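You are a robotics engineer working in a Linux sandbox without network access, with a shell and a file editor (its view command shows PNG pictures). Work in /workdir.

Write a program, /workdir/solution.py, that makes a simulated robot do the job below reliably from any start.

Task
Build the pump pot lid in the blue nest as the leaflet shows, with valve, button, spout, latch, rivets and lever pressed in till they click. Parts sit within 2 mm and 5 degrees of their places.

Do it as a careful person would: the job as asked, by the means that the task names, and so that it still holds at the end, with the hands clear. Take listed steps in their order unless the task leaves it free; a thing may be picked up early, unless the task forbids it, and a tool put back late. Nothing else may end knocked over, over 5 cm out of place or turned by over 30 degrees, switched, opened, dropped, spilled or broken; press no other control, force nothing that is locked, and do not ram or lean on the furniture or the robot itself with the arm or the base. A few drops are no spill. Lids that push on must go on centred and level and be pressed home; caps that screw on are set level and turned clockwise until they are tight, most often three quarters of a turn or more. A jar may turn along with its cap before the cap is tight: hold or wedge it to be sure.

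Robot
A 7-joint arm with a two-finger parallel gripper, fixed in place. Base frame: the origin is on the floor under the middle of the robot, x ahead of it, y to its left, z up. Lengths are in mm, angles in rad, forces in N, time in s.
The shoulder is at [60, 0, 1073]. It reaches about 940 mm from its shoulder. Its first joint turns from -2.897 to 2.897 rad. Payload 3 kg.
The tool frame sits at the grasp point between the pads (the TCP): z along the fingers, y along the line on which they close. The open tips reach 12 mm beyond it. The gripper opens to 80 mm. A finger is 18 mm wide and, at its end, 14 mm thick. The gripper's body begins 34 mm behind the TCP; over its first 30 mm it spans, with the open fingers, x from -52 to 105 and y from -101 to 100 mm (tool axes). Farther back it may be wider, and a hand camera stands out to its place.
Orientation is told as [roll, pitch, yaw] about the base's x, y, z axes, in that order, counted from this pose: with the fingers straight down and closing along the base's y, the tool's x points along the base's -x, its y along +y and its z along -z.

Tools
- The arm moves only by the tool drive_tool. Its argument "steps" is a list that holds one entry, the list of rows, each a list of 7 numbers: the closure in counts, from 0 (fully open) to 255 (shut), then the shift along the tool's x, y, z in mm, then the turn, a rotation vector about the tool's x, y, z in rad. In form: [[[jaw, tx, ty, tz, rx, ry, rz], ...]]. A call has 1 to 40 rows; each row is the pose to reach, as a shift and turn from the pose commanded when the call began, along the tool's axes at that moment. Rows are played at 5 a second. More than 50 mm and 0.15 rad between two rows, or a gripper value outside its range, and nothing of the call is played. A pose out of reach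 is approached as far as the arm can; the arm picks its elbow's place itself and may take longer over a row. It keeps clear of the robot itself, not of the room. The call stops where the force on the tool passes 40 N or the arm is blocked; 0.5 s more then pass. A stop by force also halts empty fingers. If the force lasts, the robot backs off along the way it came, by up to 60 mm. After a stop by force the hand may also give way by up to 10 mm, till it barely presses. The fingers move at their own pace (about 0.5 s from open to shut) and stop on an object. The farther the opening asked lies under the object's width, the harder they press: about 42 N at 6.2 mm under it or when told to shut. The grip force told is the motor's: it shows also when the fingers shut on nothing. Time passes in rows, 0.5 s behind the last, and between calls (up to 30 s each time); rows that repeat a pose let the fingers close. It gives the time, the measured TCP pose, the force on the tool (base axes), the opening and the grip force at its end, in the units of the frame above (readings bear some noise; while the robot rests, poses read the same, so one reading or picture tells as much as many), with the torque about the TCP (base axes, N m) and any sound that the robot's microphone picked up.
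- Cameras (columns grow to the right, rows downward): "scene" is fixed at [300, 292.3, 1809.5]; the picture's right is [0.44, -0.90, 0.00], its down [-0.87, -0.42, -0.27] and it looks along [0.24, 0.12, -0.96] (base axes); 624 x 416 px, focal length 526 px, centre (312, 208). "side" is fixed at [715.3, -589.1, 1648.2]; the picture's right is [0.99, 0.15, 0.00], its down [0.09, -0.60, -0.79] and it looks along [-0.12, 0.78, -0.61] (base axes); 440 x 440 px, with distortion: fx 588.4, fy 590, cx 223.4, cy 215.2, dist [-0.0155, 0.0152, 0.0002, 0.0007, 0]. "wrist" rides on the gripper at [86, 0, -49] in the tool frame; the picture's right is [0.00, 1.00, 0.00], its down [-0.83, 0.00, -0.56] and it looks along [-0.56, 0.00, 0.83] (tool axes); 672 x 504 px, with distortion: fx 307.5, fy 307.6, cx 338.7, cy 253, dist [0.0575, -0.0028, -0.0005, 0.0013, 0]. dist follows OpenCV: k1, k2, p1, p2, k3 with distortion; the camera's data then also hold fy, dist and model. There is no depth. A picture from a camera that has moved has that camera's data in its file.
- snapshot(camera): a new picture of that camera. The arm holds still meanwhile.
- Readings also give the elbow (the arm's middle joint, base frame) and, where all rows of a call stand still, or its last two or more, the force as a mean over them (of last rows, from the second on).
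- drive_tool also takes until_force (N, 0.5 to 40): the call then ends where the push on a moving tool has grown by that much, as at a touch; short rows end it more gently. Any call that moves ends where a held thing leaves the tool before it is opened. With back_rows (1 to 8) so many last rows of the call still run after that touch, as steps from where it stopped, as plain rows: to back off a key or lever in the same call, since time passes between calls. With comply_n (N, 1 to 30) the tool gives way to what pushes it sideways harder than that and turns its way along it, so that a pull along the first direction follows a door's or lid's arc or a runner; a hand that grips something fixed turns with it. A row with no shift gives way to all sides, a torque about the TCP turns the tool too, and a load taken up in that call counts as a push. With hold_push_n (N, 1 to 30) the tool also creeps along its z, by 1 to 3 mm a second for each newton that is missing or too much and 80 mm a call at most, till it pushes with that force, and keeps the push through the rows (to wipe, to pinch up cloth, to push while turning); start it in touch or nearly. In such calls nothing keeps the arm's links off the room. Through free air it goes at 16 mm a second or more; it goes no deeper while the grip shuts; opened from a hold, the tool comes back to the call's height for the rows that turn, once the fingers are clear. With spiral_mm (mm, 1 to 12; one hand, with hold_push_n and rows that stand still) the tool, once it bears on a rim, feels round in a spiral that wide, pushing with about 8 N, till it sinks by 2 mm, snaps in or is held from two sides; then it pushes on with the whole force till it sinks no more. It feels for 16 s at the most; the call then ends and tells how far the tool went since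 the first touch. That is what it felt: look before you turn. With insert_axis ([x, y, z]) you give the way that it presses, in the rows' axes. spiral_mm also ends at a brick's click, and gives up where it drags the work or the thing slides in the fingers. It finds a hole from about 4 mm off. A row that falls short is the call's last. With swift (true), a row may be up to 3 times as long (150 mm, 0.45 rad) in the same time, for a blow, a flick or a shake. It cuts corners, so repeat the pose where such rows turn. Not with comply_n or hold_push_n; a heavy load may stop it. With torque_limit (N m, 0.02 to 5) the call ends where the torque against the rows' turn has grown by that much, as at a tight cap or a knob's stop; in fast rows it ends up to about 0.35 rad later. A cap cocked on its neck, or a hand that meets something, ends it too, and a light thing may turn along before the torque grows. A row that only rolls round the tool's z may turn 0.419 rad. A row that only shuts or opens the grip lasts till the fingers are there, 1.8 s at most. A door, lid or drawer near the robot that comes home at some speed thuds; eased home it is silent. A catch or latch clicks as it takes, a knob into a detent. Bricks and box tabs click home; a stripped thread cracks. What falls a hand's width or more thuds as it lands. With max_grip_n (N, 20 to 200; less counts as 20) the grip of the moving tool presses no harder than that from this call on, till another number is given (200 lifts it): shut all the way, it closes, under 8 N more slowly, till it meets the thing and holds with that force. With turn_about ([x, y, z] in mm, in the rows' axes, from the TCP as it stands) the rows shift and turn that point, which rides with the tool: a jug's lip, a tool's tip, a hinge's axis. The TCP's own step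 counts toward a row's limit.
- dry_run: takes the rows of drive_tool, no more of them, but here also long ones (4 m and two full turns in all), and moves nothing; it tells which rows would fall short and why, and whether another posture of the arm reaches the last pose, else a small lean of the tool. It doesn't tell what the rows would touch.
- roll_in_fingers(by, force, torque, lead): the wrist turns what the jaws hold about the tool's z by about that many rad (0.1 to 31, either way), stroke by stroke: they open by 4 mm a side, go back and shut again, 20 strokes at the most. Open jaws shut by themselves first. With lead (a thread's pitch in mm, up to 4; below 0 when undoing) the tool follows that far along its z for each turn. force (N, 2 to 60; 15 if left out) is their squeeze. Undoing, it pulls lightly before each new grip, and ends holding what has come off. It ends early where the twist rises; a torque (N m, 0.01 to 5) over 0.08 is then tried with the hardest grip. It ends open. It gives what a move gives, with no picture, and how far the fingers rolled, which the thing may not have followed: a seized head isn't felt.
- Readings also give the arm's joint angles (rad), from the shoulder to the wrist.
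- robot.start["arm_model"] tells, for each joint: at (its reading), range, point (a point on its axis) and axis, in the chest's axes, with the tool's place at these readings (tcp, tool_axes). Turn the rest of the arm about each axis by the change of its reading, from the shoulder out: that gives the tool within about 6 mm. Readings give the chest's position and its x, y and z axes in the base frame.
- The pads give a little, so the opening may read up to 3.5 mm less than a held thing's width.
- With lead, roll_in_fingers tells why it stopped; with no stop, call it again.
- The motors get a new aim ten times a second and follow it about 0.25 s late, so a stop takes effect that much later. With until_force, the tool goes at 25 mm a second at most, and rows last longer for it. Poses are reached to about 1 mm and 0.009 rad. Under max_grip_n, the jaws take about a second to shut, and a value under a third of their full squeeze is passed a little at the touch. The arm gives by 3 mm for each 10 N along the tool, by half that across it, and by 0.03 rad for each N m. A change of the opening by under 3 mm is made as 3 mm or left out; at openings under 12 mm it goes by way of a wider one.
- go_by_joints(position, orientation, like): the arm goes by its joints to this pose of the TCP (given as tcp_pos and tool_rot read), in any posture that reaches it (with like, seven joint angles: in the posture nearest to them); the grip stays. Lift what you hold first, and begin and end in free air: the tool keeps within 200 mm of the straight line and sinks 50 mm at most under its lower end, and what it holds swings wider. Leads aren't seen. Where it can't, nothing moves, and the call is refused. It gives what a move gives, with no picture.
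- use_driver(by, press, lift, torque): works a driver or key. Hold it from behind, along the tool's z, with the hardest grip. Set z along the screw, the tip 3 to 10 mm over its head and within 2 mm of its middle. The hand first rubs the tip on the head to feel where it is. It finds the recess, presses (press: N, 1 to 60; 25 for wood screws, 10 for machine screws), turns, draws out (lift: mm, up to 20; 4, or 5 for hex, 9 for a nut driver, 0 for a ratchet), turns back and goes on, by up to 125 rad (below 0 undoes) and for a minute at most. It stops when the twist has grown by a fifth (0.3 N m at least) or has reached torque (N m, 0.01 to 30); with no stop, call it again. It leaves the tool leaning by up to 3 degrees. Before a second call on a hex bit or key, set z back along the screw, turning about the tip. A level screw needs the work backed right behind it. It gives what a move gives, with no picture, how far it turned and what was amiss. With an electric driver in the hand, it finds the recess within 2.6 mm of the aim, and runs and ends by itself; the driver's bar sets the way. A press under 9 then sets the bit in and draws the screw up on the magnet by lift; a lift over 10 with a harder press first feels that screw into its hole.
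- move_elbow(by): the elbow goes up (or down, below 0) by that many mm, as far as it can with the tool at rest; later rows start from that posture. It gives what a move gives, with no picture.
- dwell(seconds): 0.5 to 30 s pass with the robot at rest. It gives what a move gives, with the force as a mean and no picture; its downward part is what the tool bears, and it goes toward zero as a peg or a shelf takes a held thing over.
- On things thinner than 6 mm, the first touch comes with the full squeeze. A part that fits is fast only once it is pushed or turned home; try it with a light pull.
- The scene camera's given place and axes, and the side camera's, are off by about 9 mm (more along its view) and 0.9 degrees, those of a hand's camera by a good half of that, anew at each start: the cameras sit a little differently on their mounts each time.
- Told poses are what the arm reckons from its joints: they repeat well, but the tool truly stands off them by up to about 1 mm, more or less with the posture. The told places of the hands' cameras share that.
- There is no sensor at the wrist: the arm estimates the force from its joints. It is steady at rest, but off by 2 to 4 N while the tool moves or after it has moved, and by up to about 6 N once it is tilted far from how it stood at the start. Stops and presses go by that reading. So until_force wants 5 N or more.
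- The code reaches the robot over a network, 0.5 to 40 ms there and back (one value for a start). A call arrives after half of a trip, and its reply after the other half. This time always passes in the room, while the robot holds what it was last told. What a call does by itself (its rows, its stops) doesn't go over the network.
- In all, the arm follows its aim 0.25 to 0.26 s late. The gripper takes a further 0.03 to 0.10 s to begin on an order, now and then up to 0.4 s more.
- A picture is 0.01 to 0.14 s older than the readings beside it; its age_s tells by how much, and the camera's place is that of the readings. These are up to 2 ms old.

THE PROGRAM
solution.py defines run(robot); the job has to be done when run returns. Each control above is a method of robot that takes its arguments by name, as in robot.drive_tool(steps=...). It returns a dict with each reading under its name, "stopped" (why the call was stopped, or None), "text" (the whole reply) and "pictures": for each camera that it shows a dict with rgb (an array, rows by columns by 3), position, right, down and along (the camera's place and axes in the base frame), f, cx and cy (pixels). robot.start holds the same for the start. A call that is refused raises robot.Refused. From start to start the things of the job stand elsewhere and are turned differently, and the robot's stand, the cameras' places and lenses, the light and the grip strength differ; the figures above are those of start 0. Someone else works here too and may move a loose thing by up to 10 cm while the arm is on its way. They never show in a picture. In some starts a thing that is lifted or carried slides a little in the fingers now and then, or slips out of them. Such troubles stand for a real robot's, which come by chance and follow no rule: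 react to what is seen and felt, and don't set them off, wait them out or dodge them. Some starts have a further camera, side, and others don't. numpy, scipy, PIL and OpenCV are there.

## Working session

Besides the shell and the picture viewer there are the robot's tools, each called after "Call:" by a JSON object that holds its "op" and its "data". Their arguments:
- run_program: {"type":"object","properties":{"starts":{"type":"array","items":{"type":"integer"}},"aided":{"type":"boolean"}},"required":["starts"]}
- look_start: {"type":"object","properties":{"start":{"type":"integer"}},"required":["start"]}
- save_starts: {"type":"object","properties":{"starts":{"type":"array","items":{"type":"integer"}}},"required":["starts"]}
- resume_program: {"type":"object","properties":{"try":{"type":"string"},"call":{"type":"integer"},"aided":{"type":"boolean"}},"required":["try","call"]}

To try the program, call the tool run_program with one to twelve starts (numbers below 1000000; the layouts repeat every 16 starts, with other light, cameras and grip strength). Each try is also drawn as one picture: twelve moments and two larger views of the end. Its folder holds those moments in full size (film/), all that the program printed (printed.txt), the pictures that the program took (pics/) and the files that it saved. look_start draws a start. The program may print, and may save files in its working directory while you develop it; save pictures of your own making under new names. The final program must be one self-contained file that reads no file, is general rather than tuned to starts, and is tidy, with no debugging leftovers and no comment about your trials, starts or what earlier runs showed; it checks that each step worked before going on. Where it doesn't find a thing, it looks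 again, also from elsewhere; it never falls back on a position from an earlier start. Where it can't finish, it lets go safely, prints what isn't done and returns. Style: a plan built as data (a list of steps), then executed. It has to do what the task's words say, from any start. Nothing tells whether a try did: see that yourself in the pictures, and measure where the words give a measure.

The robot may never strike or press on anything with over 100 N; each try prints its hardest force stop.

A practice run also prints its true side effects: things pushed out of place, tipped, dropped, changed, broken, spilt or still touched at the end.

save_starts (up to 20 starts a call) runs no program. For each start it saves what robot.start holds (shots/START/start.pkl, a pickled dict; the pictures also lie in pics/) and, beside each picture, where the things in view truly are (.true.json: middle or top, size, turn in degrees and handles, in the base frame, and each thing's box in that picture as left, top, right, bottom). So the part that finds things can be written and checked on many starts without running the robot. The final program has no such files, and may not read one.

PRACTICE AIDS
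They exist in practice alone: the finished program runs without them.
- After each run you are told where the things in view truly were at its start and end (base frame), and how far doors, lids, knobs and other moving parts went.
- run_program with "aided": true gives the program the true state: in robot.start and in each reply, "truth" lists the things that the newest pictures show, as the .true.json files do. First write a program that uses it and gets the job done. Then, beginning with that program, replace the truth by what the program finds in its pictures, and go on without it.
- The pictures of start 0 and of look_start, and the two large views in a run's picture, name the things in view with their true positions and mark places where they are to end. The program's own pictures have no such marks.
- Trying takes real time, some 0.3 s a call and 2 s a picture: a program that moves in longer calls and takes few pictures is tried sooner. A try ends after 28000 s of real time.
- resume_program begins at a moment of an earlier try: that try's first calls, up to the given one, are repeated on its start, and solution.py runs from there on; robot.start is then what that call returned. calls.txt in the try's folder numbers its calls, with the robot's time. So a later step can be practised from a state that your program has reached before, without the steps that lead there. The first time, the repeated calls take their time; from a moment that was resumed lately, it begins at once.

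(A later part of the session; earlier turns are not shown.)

Call:
{"op": "resume_program", "data": {"try": "031_start78", "call": 576, "aided": true}}

```text
start 78: the program ran to its end; ended at 1050 s after 53 calls; force stops 1, the hardest at 40 N; side effects: none; picture: runs/038_start78/film.png
truly, at the start (base frame, mm): black lid housing middle [206.0, 796.0, 779.0], turned -167.0 degrees; large steel spring middle [400.0, 436.0, 766.0], turned 35.0 degrees; white pump bellows middle [532.0, 733.0, 770.0], turned -115.0 degrees; blue lid cover middle [783.0, 481.0, 764.0], turned -44.0 degrees; green air valve middle [529.0, 423.0, 781.0], turned -45.0 degrees; grey pump button middle [370.0, 719.0, 764.0], turned -2.0 degrees; chrome spout middle [672.0, 345.0, 761.0], turned -106.0 degrees; red thumb latch middle [601.0, 573.0, 757.0], turned -87.0 degrees; white push rivet middle [639.0, 395.0, 756.0], turned 75.0 degrees; white push rivet middle [413.0, 599.0, 764.0], turned -127.0 degrees; white push rivet middle [608.0, 667.0, 756.0], turned -143.0 degrees; yellow lock lever middle [559.0, 391.0, 783.0], turned -45.0 degrees
truly, at the end (base frame, mm): black lid housing middle [461.0, 588.0, 791.0], turned -45.0 degrees; large steel spring middle [400.0, 436.0, 766.0], turned 35.0 degrees; white pump bellows middle [242.0, 623.0, 770.0], turned 164.0 degrees; blue lid cover middle [783.0, 481.0, 764.0], turned -44.0 degrees; green air valve middle [529.0, 423.0, 781.0], turned -45.0 degrees; grey pump button middle [369.0, 730.0, 764.0], turned 6.0 degrees; chrome spout middle [618.0, 302.0, 774.0], turned -45.0 degrees; red thumb latch middle [593.0, 354.0, 784.0], turned 135.0 degrees; white push rivet middle [529.0,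 366.0, 778.0], turned -83.0 degrees; white push rivet middle [557.0, 339.0, 778.0], turned -160.0 degrees; white push rivet middle [501.0, 395.0, 778.0], turned 28.0 degrees; yellow lock lever middle [559.0, 391.0, 783.0], turned -45.0 degrees; leaflet middle [688.0, 814.0, 883.0], turned -48.0 degrees
built
```

```bash
cd /workdir/dev; mkdir -p bak/c11; cp p*.py bak/c11/; cat final.sh; ./final.sh; wc -l ../solution.py; grep -nE "dbg|say\(|keep\(|pickle|open\(|truth|INJECT|drop_at" ../solution.py; sed -n 1,300p ../solution.py
```

```text
#!/bin/bash
cd /workdir/dev
cat p[0-9][0-9]_*.py | grep -v '#dbg$' > ${1:-../solution.py}
python lint.py ${1:-../solution.py}
2501 lines
2501 ../solution.py
import collections
import contextlib
import dataclasses
import functools
import itertools
import math

import cv2
import numpy as np
from scipy.spatial.transform import Rotation

# ---------------------------------------------------------------------------
# Poses: 4 x 4 matrices, mm and rad
# ---------------------------------------------------------------------------

X, Y, Z = np.eye(3)


def pose(rotation=None, place=(0.0, 0.0, 0.0)):
    out = np.eye(4)
    if rotation is not None:
        out[:3, :3] = rotation
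    out[:3, 3] = place
    return out


def shift(x, y=0.0, z=0.0):
    return pose(place=x if np.ndim(x) else (x, y, z))


def turn(vector):
    return pose(cv2.Rodrigues(np.asarray(vector, float))[0])


def level(x, y, z, yaw=0.0):
    return shift(x, y, z) @ turn(Z * yaw)


def raised(where, height):
    return shift(0, 0, height) @ where


def inverse(a):
    return np.linalg.inv(a)


def apply(a, points):
    return np.asarray(points, float) @ a[:3, :3].T + a[:3, 3]


def rotvec(a):
    return Rotation.from_matrix(a[:3, :3]).as_rotvec()


def nudge(a, step):
    """The pose shifted by step[:3] and turned by step[3:] about its own origin, in the outer axes."""
    return pose(turn(step[3:])[:3, :3] @ a[:3, :3], a[:3, 3] + step[:3])


def difference(a, b):
    """The step that nudges b onto a."""
    return np.r_[a[:3, 3] - b[:3, 3], rotvec(a @ inverse(b))]


def norm(vector):
    return float(np.linalg.norm(vector))


def unit(vector):
    vector = np.asarray(vector, float)
    return vector / (np.sqrt(np.einsum("...i,...i", vector, vector))[..., None] + 1e-12)


def wrap(angle):
    return (angle + math.pi) % math.tau - math.pi


def tilt(a):
    """The angle between the pose's z and straight up."""
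    return math.acos(np.clip(a[2, 2], -1, 1))


def bearing(vector):
    return math.atan2(vector[1], vector[0])


def angles(count):
    return np.arange(count) * math.tau / count


def polar(radius, angle):
    return np.array([radius * math.cos(angle), radius * math.sin(angle), 0.0])


def circle_points(radius, z, count=12):
    return np.c_[radius * np.cos(angles(count)), radius * np.sin(angles(count)), np.full(count, z)]


def line_points(a, b, count=6):
    return np.linspace(np.array(a, float), np.array(b, float), count)


def align(a, b):
    """The shortest turn that brings direction a onto direction b."""
    axis = np.cross(a, b)
    if norm(axis) < 1e-9 and np.dot(a, b) < 0:
        return turn(unit(np.cross(a, X if abs(a[0]) < 0.9 else Y)) * math.pi)
    return turn(unit(axis) * math.atan2(norm(axis), np.dot(a, b)))


# ---------------------------------------------------------------------------
# Shapes: solids, and the edges that a camera sees of them
# ---------------------------------------------------------------------------

def slab_span(start, way, low, high):
    a, b = (low - start) / way, (high - start) / way
    return np.minimum(a, b), np.maximum(a, b)


def disc_span(x, y, way_x, way_y, radius):
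    a = way_x * way_x + way_y * way_y
    b = x * way_x + y * way_y
    root = np.sqrt(np.maximum(b * b - a * (x * x + y * y - radius * radius), 0.0))
    return (-b - root) / a, (-b + root) / a


class Shape:
    """Upright tubes and boxes. Edges carry a sign: +1 where their inner side is the darker one.

    blur is the margin by which the solids are grown where they hide another thing.
    """

    def __init__(self, blur=-0.4, see_through=False):
        self.blur, self.see_through = blur, see_through
        self.tubes, self.boxes = np.zeros((0, 6)), np.zeros((0, 6))
        self.rods, self.edges = np.zeros((0, 7)), np.zeros((0, 7))

    def _add(self, points, tangents, sign):
        self.edges = np.vstack([self.edges, np.c_[points, tangents, np.full(len(points), sign)]])
        return self

    def ring(self, radius, z, at=(0, 0), sign=0, count=None):
        around = angles(count or int(np.clip(radius * 3, 16, 96)))
        c, s = np.cos(around), np.sin(around)
        return self._add(np.c_[at[0] + radius * c, at[1] + radius * s, z + 0 * c], np.c_[-s, c, 0 * c], sign)

    def line(self, a, b, sign=0, count=None):
        a, b = np.array(a, float), np.array(b, float)
        count = count or int(np.clip(norm(b - a) / 1.5, 4, 30))
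        share = (np.arange(count) + 1.0)[:, None] / (count + 1)
        return self._add(a + share * (b - a), np.tile(unit(b - a), (count, 1)), sign)

    def outline(self, corners, z, sign=0, count=None):
        for a, b in zip(corners, corners[1:]):
            self.line((*a, z), (*b, z), sign, count)
        return self

    def frame(self, x0, x1, y0, y1, z, sign=0, count=None):
        return self.outline([(x0, y0), (x1, y0), (x1, y1), (x0, y1), (x0, y0)], z, sign, count)

    def rod(self, radius, a, b, count=None):
        """A rounded surface about the line from a to b, whose outline depends on where it is seen from."""
        a, b = np.array(a, float), np.array(b, float)
        points = np.linspace(a, b, (count or int(np.clip(norm(b - a) / 1.2, 3, 16))) + 2)[1:-1]
        self.rods = np.vstack([self.rods, [(*point, *unit(b - a), radius) for point in points]])
        return self

    def wire(self, radius, points):
            self.rod(radius, a, b, 1)
        return self

    def flank(self, radius, z0, z1, at=(0, 0), count=None):
        return self.rod(radius, (*at, z0), (*at, z1), count)

    def tube(self, radius, z0, z1, at=(0, 0), bore=0.0):
        self.tubes = np.vstack([self.tubes, (at[0], at[1], radius, bore, z0, z1)])
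        return self

    def box(self, x0, x1, y0, y1, z0, z1):
        self.boxes = np.vstack([self.boxes, (x0, x1, y0, y1, z0, z1)])
        return self

    def block(self, x0, x1, y0, y1, z0, z1, count=None):
        """A box with all of its edges."""
        self.frame(x0, x1, y0, y1, z0, count=count).frame(x0, x1, y0, y1, z1, count=count)
        for x, y in ((x0, y0), (x1, y0), (x1, y1), (x0, y1)):
            self.line((x, y, z0), (x, y, z1), count=count)
        return self.box(x0, x1, y0, y1, z0, z1)

    def pillow(self, radius, x0, x1, y0, y1, z0, z1, count=None):
        """A box with rounded edges."""
        outer = np.array([(x0, x1), (y0, y1), (z0, z1)], float)
        inner = outer + (radius, -radius)
        for a, b in itertools.combinations(itertools.product(*inner), 2):
            if np.count_nonzero(np.subtract(a, b)) == 1:
                self.rod(radius, a, b, count)
        for axis in range(3):
            self.box(*np.where(np.arange(3)[:, None] == axis, outer, inner).ravel())
        return self

    def hulls(self):
        return list(self.skins(25.0))

    def bounds(self):
        points = np.vstack(self.hulls)
        return points.min(0), points.max(0)

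    def contour(self, eye):
        """Rows of point, tangent and sign for all edges and for the rods' outlines as seen from the eye."""
        points, axes, radius = np.split(self.rods, [3, 6], 1)
        toward = eye - points - axes * ((eye - points) * axes).sum(1)[:, None]
        cosine = np.minimum(radius / (np.linalg.norm(toward, axis=1)[:, None] + 1e-9), 1)
        forward, aside = unit(toward) * cosine, np.cross(axes, unit(toward)) * np.sqrt(1 - cosine ** 2)
        return np.concatenate([self.edges, *(np.c_[points + radius * (forward + side * aside), axes, 0 * radius]
                                             for side in (-1, 1))])

    def may_hide(self, centre, eye, radius):
        """Whether the solids come near the way from the eye to a ball."""
        low, high = self.bounds
        near, far = slab_span(centre, eye - centre + 1e-9, low - radius - 1, high + radius + 1)
        return not self.see_through and max(near.max(), 0) < min(far.min(), 1)

    def hides(self, points, eye, grow=-0.15):
        """Which points have some of the solids, grown by a margin, between them and the eye."""
        hidden = np.zeros(len(points), bool)
        starts, ways = points.T, unit(eye - points).T + 1e-9
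        if len(self.boxes):
            near, far = 0.0, np.inf
            for start, way, (low, high) in zip(starts, ways, self.boxes.T.reshape(3, 2, -1, 1)):
                enter, leave = slab_span(start, way, low - grow, high + grow)
                near, far = np.maximum(near, enter), np.minimum(far, leave)
            hidden |= (far - near > 0.05).any(0)
        if len(self.tubes):
            x, y, radius, bore, z0, z1 = self.tubes.T[..., None]
            near, far = slab_span(starts[2], ways[2], z0 - grow, z1 + grow)
            enter, leave = disc_span(starts[0] - x, starts[1] - y, ways[0], ways[1], radius + grow)
            near, far = np.maximum(np.maximum(near, enter), 0), np.minimum(far, leave)
            enter, leave = disc_span(starts[0] - x, starts[1] - y, ways[0], ways[1], (bore - grow) * (bore > 0))
            hollow = np.maximum(np.minimum(far, leave) - np.maximum(near, enter), 0)
            hidden |= (far - near - hollow > 0.05).any(0)
        return hidden

    def distance(self, points):
        """How far each point is from the solids; below 0 inside."""
        x0, x1, y0, y1, z0, z1 = self.boxes.T[..., None]
        x, y, radius, bore, bottom, top = self.tubes.T[..., None]
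        px, py, pz = points.T
        r = np.hypot(px - x, py - y)
        off_boxes = [np.maximum(x0 - px, px - x1), np.maximum(y0 - py, py - y1), np.maximum(z0 - pz, pz - z1)]
        off_tubes = [r - radius, np.where(bore > 0, bore - r, -np.inf), np.maximum(bottom - pz, pz - top)]
        gaps = np.concatenate([off_boxes, off_tubes], 1)
        return (np.sqrt((np.maximum(gaps, 0) ** 2).sum(0)) + np.minimum(gaps.max(0), 0)).min(0)

    def height(self, points):
        """The top of the solids over each point; 0 beside them."""
        px, py, top = points[..., 0], points[..., 1], np.zeros(points.shape[:-1])
        for x0, x1, y0, y1, _, z1 in self.boxes:
            top = np.maximum(top, z1 * ((px > x0) & (px < x1) & (py > y0) & (py < y1)))
        for x, y, radius, bore, _, z1 in self.tubes:
            r = np.hypot(px - x, py - y)
            top = np.maximum(top, z1 * ((r >= bore) & (r < radius)))
        return top

    def skins(self, pitch):
        """For each solid, points on its surface about pitch apart."""
        def spaced(low, high):
            return np.linspace(low, high, int(math.ceil((high - low) / pitch)) + 1)

        for low, high in zip(self.boxes[:, ::2], self.boxes[:, 1::2]):
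            grid = np.stack(np.meshgrid(*map(spaced, low, high)), -1).reshape(-1, 3)
            yield grid[(np.isclose(grid, low) | np.isclose(grid, high)).any(1)]
        for x, y, radius, _, z0, z1 in self.tubes:
            count = 4 * max(4, int(math.ceil(radius * 1.6 / pitch)))
            yield np.vstack([circle_points(radius, z, count) + (x, y, 0) for z in spaced(z0, z1)])

    def skin(self, pitch):
        return np.vstack(list(self.skins(pitch)))

    def crust(self):
        """Points on all faces of the solids, under a millimetre apart."""
        faces = [Shape().tube(ring, z, z, (x, y)).skin(0.8) for x, y, radius, bore, *ends in self.tubes
                 for ring in np.arange(bore, radius, 0.8) for z in ends]
        return np.vstack([self.skin(0.8), *faces])


# ---------------------------------------------------------------------------
# Pictures, and fitting shapes to their edges
# ---------------------------------------------------------------------------

class View:
    """One picture with its camera. mount is how the camera truly sits against its told pose."""

    def __init__(self, picture, mount=None):
        self.rgb = np.asarray(picture["rgb"], np.float32)
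        self.tone = cv2.GaussianBlur(16.0 * np.sqrt(self.rgb + 8.0), (0, 0), 0.6)
        axes = Rotation.from_matrix(np.array([picture[k] for k in ("right", "down", "along")], float).T)
        self.told = pose(axes.as_matrix(), picture["position"])
```

```bash
cd /workdir/dev; cat p30_view.py
```

```text
# ---------------------------------------------------------------------------
# Pictures, and fitting shapes to their edges
# ---------------------------------------------------------------------------

class View:
    """One picture with its camera. mount is how the camera truly sits against its told pose."""

    def __init__(self, picture, mount=None):
        self.rgb = np.asarray(picture["rgb"], np.float32)
        self.tone = cv2.GaussianBlur(16.0 * np.sqrt(self.rgb + 8.0), (0, 0), 0.6)
        axes = Rotation.from_matrix(np.array([picture[k] for k in ("right", "down", "along")], float).T)
        self.told = pose(axes.as_matrix(), picture["position"])
        self.pose = self.told if mount is None else self.told @ mount
        self.focal = np.array([picture["f"], picture.get("fy", picture["f"])], float)
        self.centre = np.array([picture["cx"], picture["cy"]], float)
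        self.dist = np.array(picture.get("dist", np.zeros(5)), float)
        self.fingers = []

    @property
    def eye(self):
        return self.pose[:3, 3]

    def project(self, points, camera=None):
        camera = self.pose if camera is None else camera
        local = (points - camera[:3, 3]) @ camera[:3, :3]
        depth = np.maximum(local[..., 2], 0.5 * np.hypot(local[..., 0], local[..., 1]) + 1e-6)
        x, y = local[..., 0] / depth, local[..., 1] / depth
        k1, k2, p1, p2, k3 = self.dist
        r2 = x * x + y * y
        gain = 1 + r2 * (k1 + r2 * (k2 + r2 * k3)) + 2 * (p1 * y + p2 * x)
        pixels = np.empty(np.shape(x) + (2,))
        pixels[..., 0] = (x * gain + p2 * r2) * self.focal[0] + self.centre[0]
        pixels[..., 1] = (y * gain + p1 * r2) * self.focal[1] + self.centre[1]
        return pixels

    def rays(self, pixels):
        matrix = np.array([[self.focal[0], 0, self.centre[0]], [0, self.focal[1], self.centre[1]], [0, 0, 1]])
        flat = cv2.undistortPoints(np.asarray(pixels, float).reshape(-1, 1, 2), matrix, self.dist).reshape(-1, 2)
        return np.c_[flat, np.ones(len(flat))] @ self.pose[:3, :3].T

    def on_level(self, pixels, z):
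        rays = self.rays(pixels)
        return self.eye + rays * (z - self.eye[2]) / rays[:, 2:]

    def within(self, pixels, margin=5):
        x, y, (rows, columns) = pixels[..., 0], pixels[..., 1], self.rgb.shape[:2]
        return (x > margin) & (y > margin) & (x < columns - 1 - margin) & (y < rows - 1 - margin)

    def sample(self, pixels, image=None):
        flat = pixels.reshape(-1, 2).astype(np.float32)
        grid = np.concatenate([flat, np.zeros((256 - len(flat) % 256, 2), np.float32)]).reshape(-1, 256, 2)
        image = self.tone if image is None else image
        values = cv2.remap(image, grid, None, cv2.INTER_LINEAR, borderMode=cv2.BORDER_REPLICATE)
        return values.reshape(grid.shape[0] * 256, -1)[:len(flat)].reshape(pixels.shape[:-1] + image.shape[2:])

    def uncovered(self, others):
        """The picture's mask of what neither the fingers nor the other things may cover."""
        mask = np.ones(self.rgb.shape[:2], np.float32)
        for shape, where in (*others, *self.fingers):
            for points in shape.hulls:
                hull = cv2.convexHull(np.rint(self.project(apply(where, points))).astype(np.int32))
                cv2.fillConvexPoly(mask, hull, 0.0)
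        return cv2.erode(mask, np.ones((3, 3)))

    def in_the_way(self, others, centre, radius):
        """Those of the other things and the fingers that may hide something of a ball."""
        ends = np.array([centre, self.eye])
        return [(shape, where) for shape, where in (*others, *self.fingers)
                if shape.may_hide(*(ends - where[:3, 3]) @ where[:3, :3], radius)]

    def open_to(self, points, screens):
        """Which points lie in the picture with none of the screens before them."""
        seen = self.within(self.project(points))
        for shape, where in screens:
            back = inverse(where)
            seen &= ~shape.hides(apply(back, points), apply(back, self.eye), shape.blur)
        return seen

    def visible(self, shape, placed, screens=()):
        """The shape's edge rows that this picture shows."""
        eye = apply(inverse(placed), self.eye)
        rows = shape.contour(eye)
        rows = rows[~shape.hides(rows[:, :3], eye)]
        return rows[self.open_to(apply(placed, rows[:, :3]), screens)]

    def trace(self, rows, placed):
        """Pixels and outward normals of edge rows."""
        pixels = self.project(apply(placed, rows[:, :3]))
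        along = unit(self.project(apply(placed, rows[:, :3] + 0.2 * rows[:, 3:6])) - pixels)
        return pixels, np.c_[-along[:, 1], along[:, 0]]

    def find_edges(self, pixels, normals, signs, reach):
        """For each pixel the offset along its normal of the likeliest edge, and that edge's weight."""
        offsets = np.arange(-reach - 1.5, reach + 1.6, 0.5)
        along = np.c_[normals[:, 1], -normals[:, 0]]
        spots = (pixels[:, None, None] + offsets[None, :, None, None] * normals[:, None, None]
                 + np.array([-1.2, 0, 1.2])[None, None, :, None] * along[:, None, None])
        profile = self.sample(spots).mean(2)
        slope = profile[:, 2:] - profile[:, :-2]
        strength = np.linalg.norm(slope, axis=2)
        strength[slope.sum(2) * signs[:, None] < 0] = 0.0
        left, middle, right = strength[:, :-2], strength[:, 1:-1], strength[:, 2:]
        merit = np.where((middle >= left) & (middle > right), middle, 0.0)
        merit = merit * np.exp(-0.5 * (offsets[2:-2] / (0.7 * reach)) ** 2)
        best = (np.arange(len(pixels)), merit.argmax(1))
        bend = np.minimum(left[best] - 2 * middle[best] + right[best], -1e-6)
        offset = offsets[2:-2][best[1]] + 0.25 * np.clip((left[best] - right[best]) / bend, -2, 2)
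        return offset, ramp(middle[best], 2.5, 9.0) * (merit[best] > 0)


def ramp(value, low, high):
    return np.clip((value - low) / (high - low), 0.0, 1.0)


def colour_share(rgb, colour):
    """How much, from 0 to 1, each pixel is of the named colour."""
    r, g, b = np.moveaxis(rgb, -1, 0)
    high, low = rgb.max(-1), rgb.min(-1)
    scale = high + 15.0
    vivid = (high - low) / scale
    if colour == "red":
        return ramp((r - np.maximum(g, b)) / scale, 0.2, 0.36)
    if colour == "yellow":
        return ramp((np.minimum(r, g + 20) - b) / scale, 0.2, 0.36) * ramp(g / (r + 1), 0.55, 0.7)
    if colour == "blue":
        return ramp((b - r) / scale, 0.14, 0.28) * ramp((b - g) / scale, 0.0, 0.1)
    if colour == "green":
        return ramp((g - np.maximum(r, b)) / scale, 0.15, 0.28) * ramp((r - b) / scale, -0.14, -0.07) * ramp(g, 50, 80)
    if colour == "bench":
        return ramp((g - r) / scale, 0.04, 0.11) * ramp((g - b) / scale, -0.06, 0.0)
    if colour == "dark":
        return ramp((g - r) / scale, 0.16, 0.07) * ramp(high, 125, 85) * ramp(vivid, 0.32, 0.2)
    if colour == "wire":
        return ramp((g - r) / scale, 0.22, 0.1) * ramp(low, 45, 80)
    if colour == "grey":
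        return ramp(vivid, 0.3, 0.2) * ramp((g - np.maximum(r, b)) / scale, 0.08, 0.03) * ramp(low, 30, 55)
    return ramp(vivid, 0.28, 0.16) * ramp(low, 75, 120)


def adjust(sights, spread, reaches):
    """Finds the state that lays model edges on picture edges.

    sights(state) lists (view, camera pose, shape, shape's pose, things in the way);
    spread is how far each entry of the state is expected to be from 0.
    """
    spread = np.asarray(spread, float)
    state = np.zeros(len(spread))
    for reach in reaches:
        marks = []
        for view, camera, shape, placed, screens in sights(state):
            view.pose = camera
            rows = view.visible(shape, placed, screens)
            if len(rows) == 0:
                marks.append(None)
                continue
            pixels, normals = view.trace(rows, placed)
            offset, weight = view.find_edges(pixels, normals, rows[:, 6], reach)
            marks.append((rows[:, :3], pixels + offset[:, None] * normals, normals, weight))
        if all(mark is None for mark in marks):
            break

        def misses(at):
            return np.concatenate([((view.project(apply(placed, mark[0]), camera) - mark[1]) * mark[2]).sum(1)
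                                   for (view, camera, _, placed, _), mark in zip(sights(at), marks) if mark])

        weight = np.concatenate([mark[3] for mark in marks if mark])
        miss = misses(state)
        slopes = np.stack([misses(state + step) - miss for step in np.eye(len(state)) * 1e-4], 1) / 1e-4
        change = np.zeros(len(state))
        for width in (0.8, 0.5, 0.3, 0.25):
            trust = weight / (1 + ((miss + slopes @ change) / (width * reach)) ** 2) / (0.3 * reach + 0.5) ** 2
            change = -np.linalg.solve(slopes.T @ (slopes * trust[:, None]) + np.diag(spread ** -2.0),
                                      slopes.T @ (trust * miss) + state / spread ** 2)
        state = state + change
    return state


def fit(views, part, placed, spread, others=(), reaches=(5, 3, 2, 2), pivot=None):
    """The part's pose, refined; spread holds for shifts and turns in the pivot's frame, else about its middle."""
    part, middle = part.as_seen(placed), apply(placed, part.middle)
    pivot = shift(middle) if pivot is None else pivot
    held = inverse(pivot) @ placed
    screens = [view.in_the_way(others, middle, part.radius + 5) for view in views]

    def moved(state):
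        return pivot @ nudge(np.eye(4), state) @ held

    def sights(state):
        where = moved(state)
        return [(view, view.pose, part.shape, where, hiding) for view, hiding in zip(views, screens)]

    return moved(adjust(sights, spread, reaches))


def edge_match(views, part, placed, others=()):
    """How many of the part's edges, from 0 to 1, the pictures show where they should be."""
    part, marks = part.as_seen(placed), []
    for view in views:
        rows = view.visible(part.shape, placed, view.in_the_way(others, apply(placed, part.middle), part.radius))
        if len(rows) >= 12:
            offset, weight = view.find_edges(*view.trace(rows, placed), rows[:, 6], 2)
            marks.append(weight * np.exp(-0.5 * (offset / 0.9) ** 2))
    return float(np.concatenate(marks).mean()) if marks else 0.0


def colour_match(views, part, placed, others=()):
    marks = []
    for view, (colour, points) in itertools.product(views, part.as_seen(placed).paint):
        points = apply(placed, points)
        points = points[view.open_to(points, view.in_the_way(others, apply(placed, part.middle), part.radius))]
        if len(points):
            marks.append(colour_share(view.sample(view.project(points), view.rgb), colour))
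    return float(np.concatenate(marks).mean()) if marks else 0.9


def outline_match(views, part, placed, others):
    """How well, from 0 to 1, the part covers just those pixels round it that have its colour."""
    points, middle, both, either = apply(placed, part.crust), apply(placed, part.middle), 0.0, 1.0
    for view in views:
        covered, near = np.zeros((2, *view.rgb.shape[:2]), np.uint8)
        pixels = view.project(points[view.open_to(points, view.in_the_way(others, middle, part.radius))])
        covered[tuple(np.rint(pixels).astype(int).T[::-1])] = 1
        covered = cv2.morphologyEx(covered, cv2.MORPH_CLOSE, np.ones((3, 3)))
        near = cv2.dilate(covered, np.ones((25, 25))) > 0
        share = colour_share(view.rgb[near], part.paint[0][0])
        both, either = both + np.minimum(share, covered[near]).sum(), either + np.maximum(share, covered[near]).sum()
    return both / either


def bench_around(views, part, placed, others):
    """How much, from 0 to 1, of what lies round the part is bare bench, known things aside."""
    marks = [np.ones(2)]
    for view in views:
        pixels = view.project(apply(placed, part.skin))
        centre = (pixels.min(0) + pixels.max(0)) / 2
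        ways = circle_points(1, 0, 24)[:, :2]
        ring = centre + ways * (((pixels - centre) @ ways.T).max(0) + 6)[:, None]
        points = view.on_level(ring, apply(placed, part.skin)[:, 2].min() + 1)
        seen = view.open_to(points - 0.5 * Z, view.in_the_way(others, apply(placed, part.middle), 2 * part.radius + 20))
        marks.append(colour_share(view.sample(ring, view.rgb), "bench")[seen])
    return float(np.concatenate(marks).mean())


def in_sight(views, part, placed, others):
    """How much of the part, from 0 to 1, the best of the views has in its picture with nothing before it."""
    points, middle = apply(placed, part.skin[::5]), apply(placed, part.middle)
    shares = [view.open_to(points, view.in_the_way(others, middle, part.radius)).mean() for view in views]
    return max(shares, default=0.0)


def agreement(views, part, placed, others=()):
    return edge_match(views, part, placed, others) * colour_match(views, part, placed, others)


def best_fit(views, part, guesses, spread, others=(), pivot=None):
    """The best of the fits that begin at these guesses, the first being favoured, and its edge match."""
    fits = [fit(views, part, guess, spread, others, (3, 2, 2), pivot) for guess in guesses]
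    scores = [edge_match(views, part, where, others) for where in fits]
    best = np.argmax(np.array(scores) - 0.03 * (np.arange(len(fits)) > 0))
    return fits[best], scores[best]


def edge_maps(tone):
    """For eight directions, how much of an edge facing that way lies at or beside each pixel."""
    gx, gy = (cv2.Sobel(tone, cv2.CV_32F, *order, scale=0.125) for order in ((1, 0), (0, 1)))
    xx, xy, yy = (gx * gx).sum(2), (gx * gy).sum(2), (gy * gy).sum(2)
    strength = ramp(np.sqrt(xx + yy), 1.2, 6.0)
    maps = []
    for angle in np.arange(8) * math.pi / 8:
        c, s = math.cos(angle), math.sin(angle)
        facing = ((c * c * xx + 2 * c * s * xy + s * s * yy) / (xx + yy + 1e-6)) ** 4
        maps.append(cv2.GaussianBlur((strength * facing).astype(np.float32), (0, 0), 0.7))
    return np.array(maps)


def match(view, part, guesses, radius, others=(), keep=4):
    """Slides each guessed pose across the picture by up to radius; gives the best as (merit, pose)."""
    middle = apply(guesses[0], part.middle)
    screens = view.in_the_way(others, middle, part.radius)
    per_mm = view.focal[0] / norm(middle - view.eye)
    zoom = min(1.0, max(22.0, 0.45 * part.radius) / (part.radius * per_mm))
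    slide = int(math.ceil(radius * per_mm * zoom))
    half = slide + int(1.6 * part.radius * per_mm * zoom) + 4
    side = 2 * half + 1
    corner = view.project(middle) - half / zoom
    grid = corner + np.stack(np.meshgrid(*[np.arange(side)] * 2), -1) / zoom
    inside = view.within(grid, 0)
    maps = (edge_maps(view.sample(grid, cv2.GaussianBlur(view.tone, (0, 0), 0.4 / zoom))) * inside).ravel()
    rgb = view.sample(grid, view.rgb)
    shares = {colour: (colour_share(rgb, colour) * inside).ravel() for colour, _ in part.paint}
    steps = np.stack(np.meshgrid(*[np.arange(-slide, slide + 1)] * 2), -1).reshape(-1, 2)
    steps = steps[np.hypot(*steps.T) <= slide + 0.5]
    strides = steps[:, 1] * side + steps[:, 0]

    def cells(pixels):
        spot = np.clip(np.rint((pixels - corner) * zoom).astype(int), slide, side - 1 - slide)
        return (spot[:, 1] * side + spot[:, 0])[:, None]

    found = []
    for guess in guesses:
        colours = np.concatenate([shares[colour][cells(view.project(apply(guess, points))) + strides]
                                  for colour, points in part.as_seen(guess).paint]).mean(0)
        worth = np.flatnonzero(colours > max(0.25, colours.max() - 0.45))
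        rows = view.visible(part.as_seen(guess).shape, guess, screens) if len(worth) else ()
        if len(rows) < 12:
            continue
        pixels, normals = view.trace(rows[::1 + len(rows) // 130], guess)
        facing = np.rint(np.arctan2(normals[:, 1], normals[:, 0]) * 8 / math.pi).astype(int) % 8
        merit = maps[facing[:, None] * side * side + cells(pixels) + strides[worth]].mean(0) * colours[worth]
        found.append((merit.max(), guess, steps[worth[merit.argmax()]] / zoom))
    chosen = []
    for merit, guess, step in sorted(found, key=lambda entry: -entry[0]):
        if len(chosen) < keep and all(part.angle_between(guess, other) > 0.35 for _, other in chosen):
            middle = apply(guess, part.middle)
            chosen.append((merit, shift(view.on_level(view.project(middle) + step, middle[2])[0] - middle) @ guess))
    return chosen
```

Call:
{"op": "run_program", "data": {"starts": [80,81,82,83,84,85]}}

```text
start 80: the program ran to its end; ended at 1193 s after 887 calls; force stops 1, the hardest at 40 N; side effects: none; picture: runs/039_start80/film.png
truly, at the start (base frame, mm): black lid housing middle [327.0, 730.0, 779.0], turned 166.0 degrees; large steel spring middle [359.0, 443.0, 766.0], turned 1.0 degrees; white pump bellows middle [409.0, 328.0, 770.0], turned -140.0 degrees; blue lid cover middle [718.0, 425.0, 764.0], turned -154.0 degrees; green air valve middle [600.0, 282.0, 781.0], turned -45.0 degrees; grey pump button middle [491.0, 241.0, 764.0], turned -140.0 degrees; chrome spout middle [552.0, 319.0, 761.0], turned -25.0 degrees; red thumb latch middle [763.0, 143.0, 757.0], turned -166.0 degrees; white push rivet middle [469.0, 563.0, 756.0], turned 108.0 degrees; white push rivet middle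 [640.0, 121.0, 756.0], turned 111.0 degrees; white push rivet middle [655.0, 303.0, 756.0], turned 32.0 degrees; yellow lock lever middle [630.0, 250.0, 783.0], turned -45.0 degrees
truly, at the end (base frame, mm): black lid housing middle [531.0, 447.0, 791.0], turned -44.0 degrees; large steel spring middle [541.0, 456.0, 796.0], turned 18.0 degrees; white pump bellows middle [540.0, 457.0, 800.0], turned -123.0 degrees; blue lid cover middle [540.0, 457.0, 827.0], turned -45.0 degrees; green air valve middle [541.0, 457.0, 792.0], turned -121.0 degrees; grey pump button middle [540.0, 457.0, 828.0], turned -144.0 degrees; chrome spout middle [489.0, 405.0, 794.0], turned -45.0 degrees; red thumb latch middle [584.0, 502.0, 809.0], turned -44.0 degrees; white push rivet middle [581.0, 468.0, 822.0], turned -36.0 degrees; white push rivet middle [530.0, 416.0, 822.0], turned -162.0 degrees; white push rivet middle [511.0, 486.0, 822.0], turned -110.0 degrees; yellow lock lever middle [565.0, 423.0, 827.0], turned -42.0 degrees; leaflet middle [788.0, 661.0, 883.0], turned -49.0 degrees
Trying again, as the cover sits askew in the fingers.
The lid is built.

start 81: the program ran to its end; ended at 1117 s after 887 calls; force stops 0; side effects: none; picture: runs/039_start81/film.png
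truly, at the start (base frame, mm): black lid housing middle [278.0, 816.0, 779.0], turned -59.0 degrees; large steel spring middle [191.0, 631.0, 766.0], turned 67.0 degrees; white pump bellows middle [247.0, 589.0, 770.0], turned -42.0 degrees; blue lid cover middle [673.0, 504.0, 764.0], turned 137.0 degrees; green air valve middle [493.0, 458.0, 781.0], turned -45.0 degrees; grey pump button middle [507.0, 582.0, 764.0], turned -148.0 degrees; chrome spout middle [486.0, 303.0, 761.0], turned -91.0 degrees; red thumb latch middle [512.0, 331.0, 757.0], turned 50.0 degrees; white push rivet middle [611.0, 289.0, 756.0], turned -45.0 degrees; white push rivet middle [503.0, 501.0, 756.0], turned -103.0 degrees; white push rivet middle [532.0, 654.0, 756.0], turned -89.0 degrees; yellow lock lever middle [524.0, 426.0, 783.0], turned -45.0 degrees
truly, at the end (base frame, mm): black lid housing middle [425.0, 624.0, 791.0], turned -44.0 degrees; large steel spring middle [434.0, 633.0, 796.0], turned 62.0 degrees; white pump bellows middle [434.0, 633.0, 800.0], turned -48.0 degrees; blue lid cover middle [435.0, 633.0, 827.0], turned -44.0 degrees; green air valve middle [434.0, 633.0, 792.0], turned -44.0 degrees; grey pump button middle [434.0, 633.0, 828.0], turned -172.0 degrees; chrome spout middle [383.0, 581.0, 794.0], turned -44.0 degrees; red thumb latch middle [478.0, 678.0, 809.0], turned -44.0 degrees; white push rivet middle [475.0, 645.0, 822.0], turned 86.0 degrees; white push rivet middle [404.0, 663.0, 822.0], turned -125.0 degrees; white push rivet middle [424.0, 593.0, 822.0], turned -135.0 degrees; yellow lock lever middle [460.0, 599.0, 827.0], turned -45.0 degrees; leaflet middle [675.0, 854.0, 883.0], turned -53.0 degrees
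The lid is built.

start 82: the program ran to its end; ended at 1096 s after 857 calls; force stops 0; side effects: none; picture: runs/039_start82/film.png
truly, at the start (base frame, mm): black lid housing middle [377.0, 789.0, 779.0], turned 79.0 degrees; large steel spring middle [331.0, 533.0, 766.0], turned -112.0 degrees; white pump bellows middle [303.0, 635.0, 770.0], turned 33.0 degrees; blue lid cover middle [763.0, 395.0, 764.0], turned -29.0 degrees; green air valve middle [600.0, 352.0, 781.0], turned -45.0 degrees; grey pump button middle [684.0, 477.0, 764.0], turned 61.0 degrees; chrome spout middle [541.0, 435.0, 769.0], turned -75.0 degrees; red thumb latch middle [540.0, 528.0, 767.0], turned -166.0 degrees; white push rivet middle [776.0, 245.0, 756.0], turned -180.0 degrees; white push rivet middle [636.0, 381.0, 756.0], turned 6.0 degrees; white push rivet middle [357.0, 457.0, 756.0], turned 62.0 degrees; yellow lock lever middle [630.0, 320.0, 783.0], turned -45.0 degrees
truly, at the end (base frame, mm): black lid housing middle [532.0, 518.0, 791.0], turned -45.0 degrees; large steel spring middle [542.0, 528.0, 796.0], turned -82.0 degrees; white pump bellows middle [543.0, 527.0, 800.0], turned 68.0 degrees; blue lid cover middle [542.0, 528.0, 827.0], turned -44.0 degrees; green air valve middle [542.0, 527.0, 792.0], turned -4.0 degrees; grey pump button middle [543.0, 527.0, 828.0], turned 18.0 degrees; chrome spout middle [490.0, 475.0, 794.0], turned -45.0 degrees; red thumb latch middle [586.0, 572.0, 809.0], turned -45.0 degrees; white push rivet middle [512.0, 557.0, 822.0], turned -122.0 degrees; white push rivet middle [582.0, 538.0, 822.0], turned -129.0 degrees; white push rivet middle [531.0, 487.0, 822.0], turned -21.0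 degrees; yellow lock lever middle [567.0, 493.0, 827.0], turned -45.0 degrees; leaflet middle [779.0, 714.0, 883.0], turned -51.0 degrees
The lid is built.

start 83: the program ran to its end; ended at 1423 s after 981 calls; force stops 1, the hardest at 40 N; side effects: none; picture: runs/039_start83/film.png
truly, at the start (base frame, mm): black lid housing middle [166.0, 661.0, 779.0], turned -127.0 degrees; large steel spring middle [360.0, 322.0, 766.0], turned 113.0 degrees; white pump bellows middle [402.0, 591.0, 770.0], turned 76.0 degrees; blue lid cover middle [737.0, 249.0, 764.0], turned -54.0 degrees; green air valve middle [529.0, 281.0, 781.0], turned -45.0 degrees; grey pump button middle [438.0, 680.0, 764.0], turned 51.0 degrees; chrome spout middle [683.0, 369.0, 761.0], turned 41.0 degrees; red thumb latch middle [485.0, 321.0, 757.0], turned 99.0 degrees; white push rivet middle [426.0, 257.0, 756.0], turned -27.0 degrees; white push rivet middle [562.0, 313.0, 756.0], turned -57.0 degrees; white push rivet middle [417.0, 349.0, 756.0], turned 110.0 degrees; yellow lock lever middle [559.0, 249.0, 783.0], turned -45.0 degrees
truly, at the end (base frame, mm): black lid housing middle [461.0, 447.0, 791.0], turned -44.0 degrees; large steel spring middle [471.0, 457.0, 796.0], turned 108.0 degrees; white pump bellows middle [470.0, 457.0, 800.0], turned 109.0 degrees; blue lid cover middle [470.0, 458.0, 827.0], turned -44.0 degrees; green air valve middle [470.0, 457.0, 792.0], turned -44.0 degrees; grey pump button middle [470.0, 457.0, 828.0], turned 89.0 degrees; chrome spout middle [419.0, 404.0, 794.0], turned -44.0 degrees; red thumb latch middle [514.0, 502.0, 809.0], turned -44.0 degrees; white push rivet middle [511.0, 468.0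, 822.0], turned 77.0 degrees; white push rivet middle [440.0, 486.0, 822.0], turned 163.0 degrees; white push rivet middle [460.0, 416.0, 822.0], turned 31.0 degrees; yellow lock lever middle [495.0, 423.0, 827.0], turned -44.0 degrees; leaflet middle [723.0, 679.0, 883.0], turned -46.0 degrees
Trying again, as the rivet slipped out.
Trying again, as the rivet slipped out.
Trying again, as the rivet slipped out.
Trying again, as the button slipped out.
Trying again, as the cover slipped out.
The lid is built.

start 84: the program ran to its end; ended at 1040 s after 870 calls; force stops 0; side effects: none; picture: runs/039_start84/film.png
truly, at the start (base frame, mm): black lid housing middle [412.0, 657.0, 779.0], turned -43.0 degrees; large steel spring middle [181.0, 550.0, 766.0], turned -27.0 degrees; white pump bellows middle [297.0, 501.0, 770.0], turned -67.0 degrees; blue lid cover middle [686.0, 383.0, 764.0], turned 4.0 degrees; green air valve middle [529.0, 281.0, 781.0], turned -45.0 degrees; grey pump button middle [271.0, 592.0, 764.0], turned 134.0 degrees; chrome spout middle [352.0, 337.0, 761.0], turned 33.0 degrees; red thumb latch middle [619.0, 257.0, 757.0], turned 23.0 degrees; white push rivet middle [596.0, 539.0, 756.0], turned -1.0 degrees; white push rivet middle [405.0, 456.0, 764.0], turned -139.0 degrees; white push rivet middle [672.0, 190.0, 756.0], turned -38.0 degrees; yellow lock lever middle [559.0, 249.0, 783.0], turned -45.0 degrees
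truly, at the end (base frame, mm): black lid housing middle [461.0, 446.0, 791.0], turned -46.0 degrees; large steel spring middle [471.0, 455.0, 796.0], turned 28.0 degrees; white pump bellows middle [471.0, 456.0, 800.0], turned -71.0 degrees; blue lid cover middle [471.0, 455.0, 827.0], turned -46.0 degrees; green air valve middle [470.0, 456.0, 792.0], turned -65.0 degrees; grey pump button middle [471.0, 456.0, 828.0], turned 129.0 degrees; chrome spout middle [418.0, 404.0, 794.0], turned -46.0 degrees; red thumb latch middle [515.0, 499.0, 809.0], turned -46.0 degrees; white push rivet middle [459.0, 415.0, 822.0], turned 23.0 degrees; white push rivet middle [511.0, 466.0, 822.0], turned 143.0 degrees; white push rivet middle [441.0, 486.0, 822.0], turned -169.0 degrees; yellow lock lever middle [495.0, 420.0, 827.0], turned -45.0 degrees; leaflet middle [694.0, 694.0, 883.0], turned -49.0 degrees
The lid is built.

start 85: the program ran to its end; ended at 1108 s after 850 calls; force stops 0; side effects: none; picture: runs/039_start85/film.png
truly, at the start (base frame, mm): black lid housing middle [313.0, 623.0, 779.0], turned 45.0 degrees; large steel spring middle [160.0, 668.0, 766.0], turned 106.0 degrees; white pump bellows middle [254.0, 766.0, 770.0], turned 103.0 degrees; blue lid cover middle [718.0, 382.0, 764.0], turned 114.0 degrees; green air valve middle [564.0, 317.0, 781.0], turned -45.0 degrees; grey pump button middle [469.0, 613.0, 764.0], turned 117.0 degrees; chrome spout middle [366.0, 420.0, 761.0], turned 133.0 degrees; red thumb latch middle [558.0, 174.0, 757.0], turned -64.0 degrees; white push rivet middle [632.0, 602.0, 756.0], turned -47.0 degrees; white push rivet middle [643.0, 114.0, 756.0], turned 63.0 degrees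; white push rivet middle [746.0, 222.0, 756.0], turned 122.0 degrees; yellow lock lever middle [595.0, 285.0, 783.0], turned -45.0 degrees
truly, at the end (base frame, mm): black lid housing middle [495.0, 482.0, 791.0], turned -45.0 degrees; large steel spring middle [506.0, 491.0, 796.0], turned 124.0 degrees; white pump bellows middle [505.0, 491.0, 800.0], turned 157.0 degrees; blue lid cover middle [505.0, 491.0, 827.0], turned -45.0 degrees; green air valve middle [505.0, 491.0, 792.0], turned -26.0 degrees; grey pump button middle [505.0, 491.0, 828.0], turned -71.0 degrees; chrome spout middle [453.0, 439.0, 794.0], turned -45.0 degrees; red thumb latch middle [549.0, 536.0, 809.0], turned -45.0 degrees; white push rivet middle [494.0, 451.0, 822.0], turned -10.0 degrees; white push rivet middle [475.0, 521.0, 822.0], turned -148.0 degrees; white push rivet middle [546.0, 502.0, 822.0], turned 119.0 degrees; yellow lock lever middle [529.0, 456.0, 827.0], turned -44.0 degrees; leaflet middle [752.0, 699.0, 883.0], turned -48.0 degrees
Trying again, as the spout isn't where it was.
Trying again, as the latch doesn't go in.
Trying again, as the spring slipped out.
The lid is built.
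```

View /workdir/runs/039_start83/film.png

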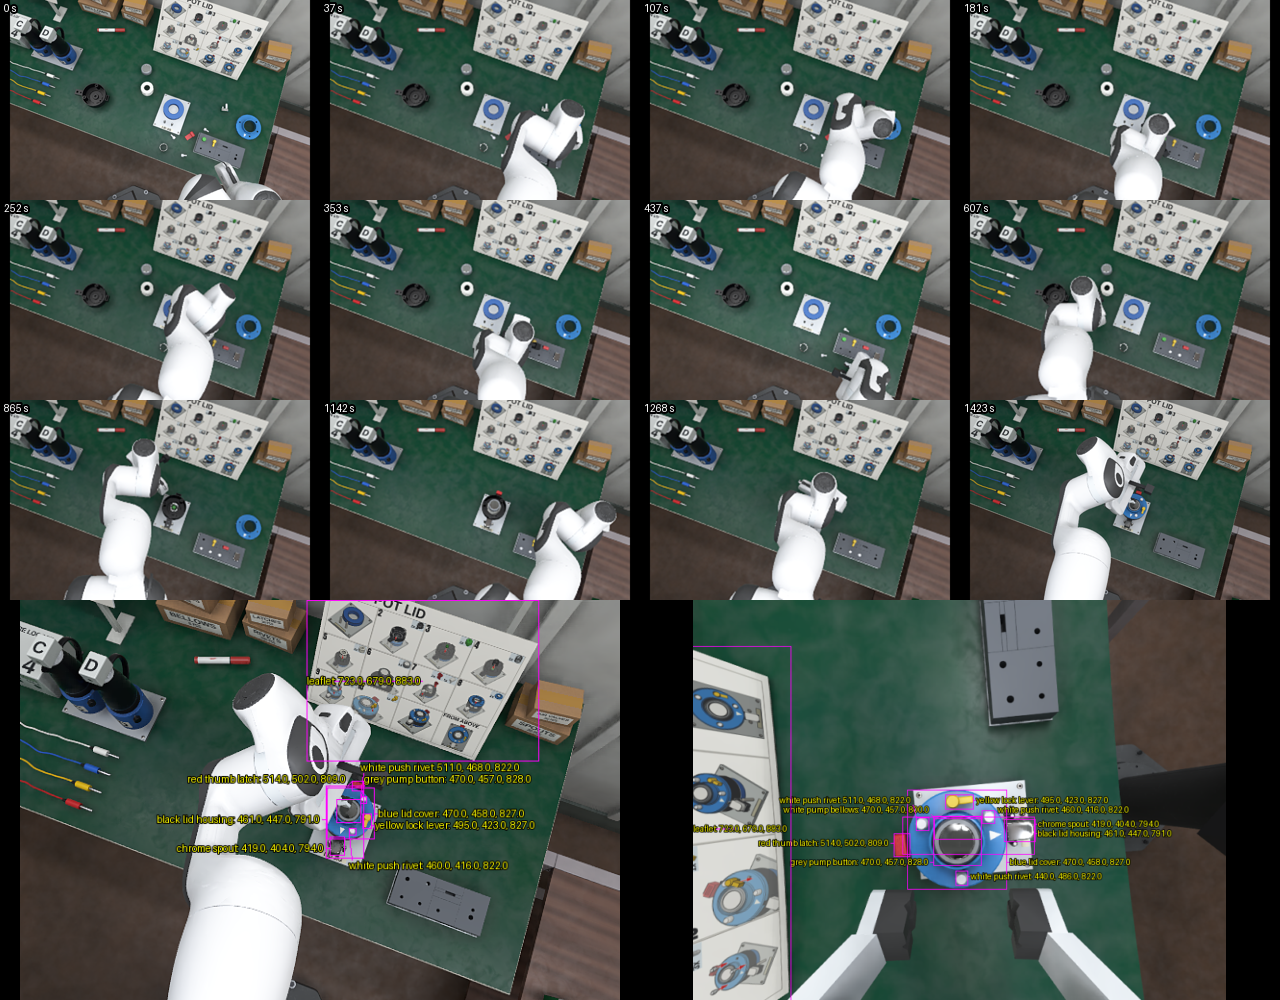

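```bash
cd /workdir/runs; ls 039_start83 | head -20; md5sum ../solution.py
```

```text
calls.txt
film
film.png
pics
printed.txt
solution.py
5fdab81b08a6cc582f1001b37c9c9fae  ../solution.py
```

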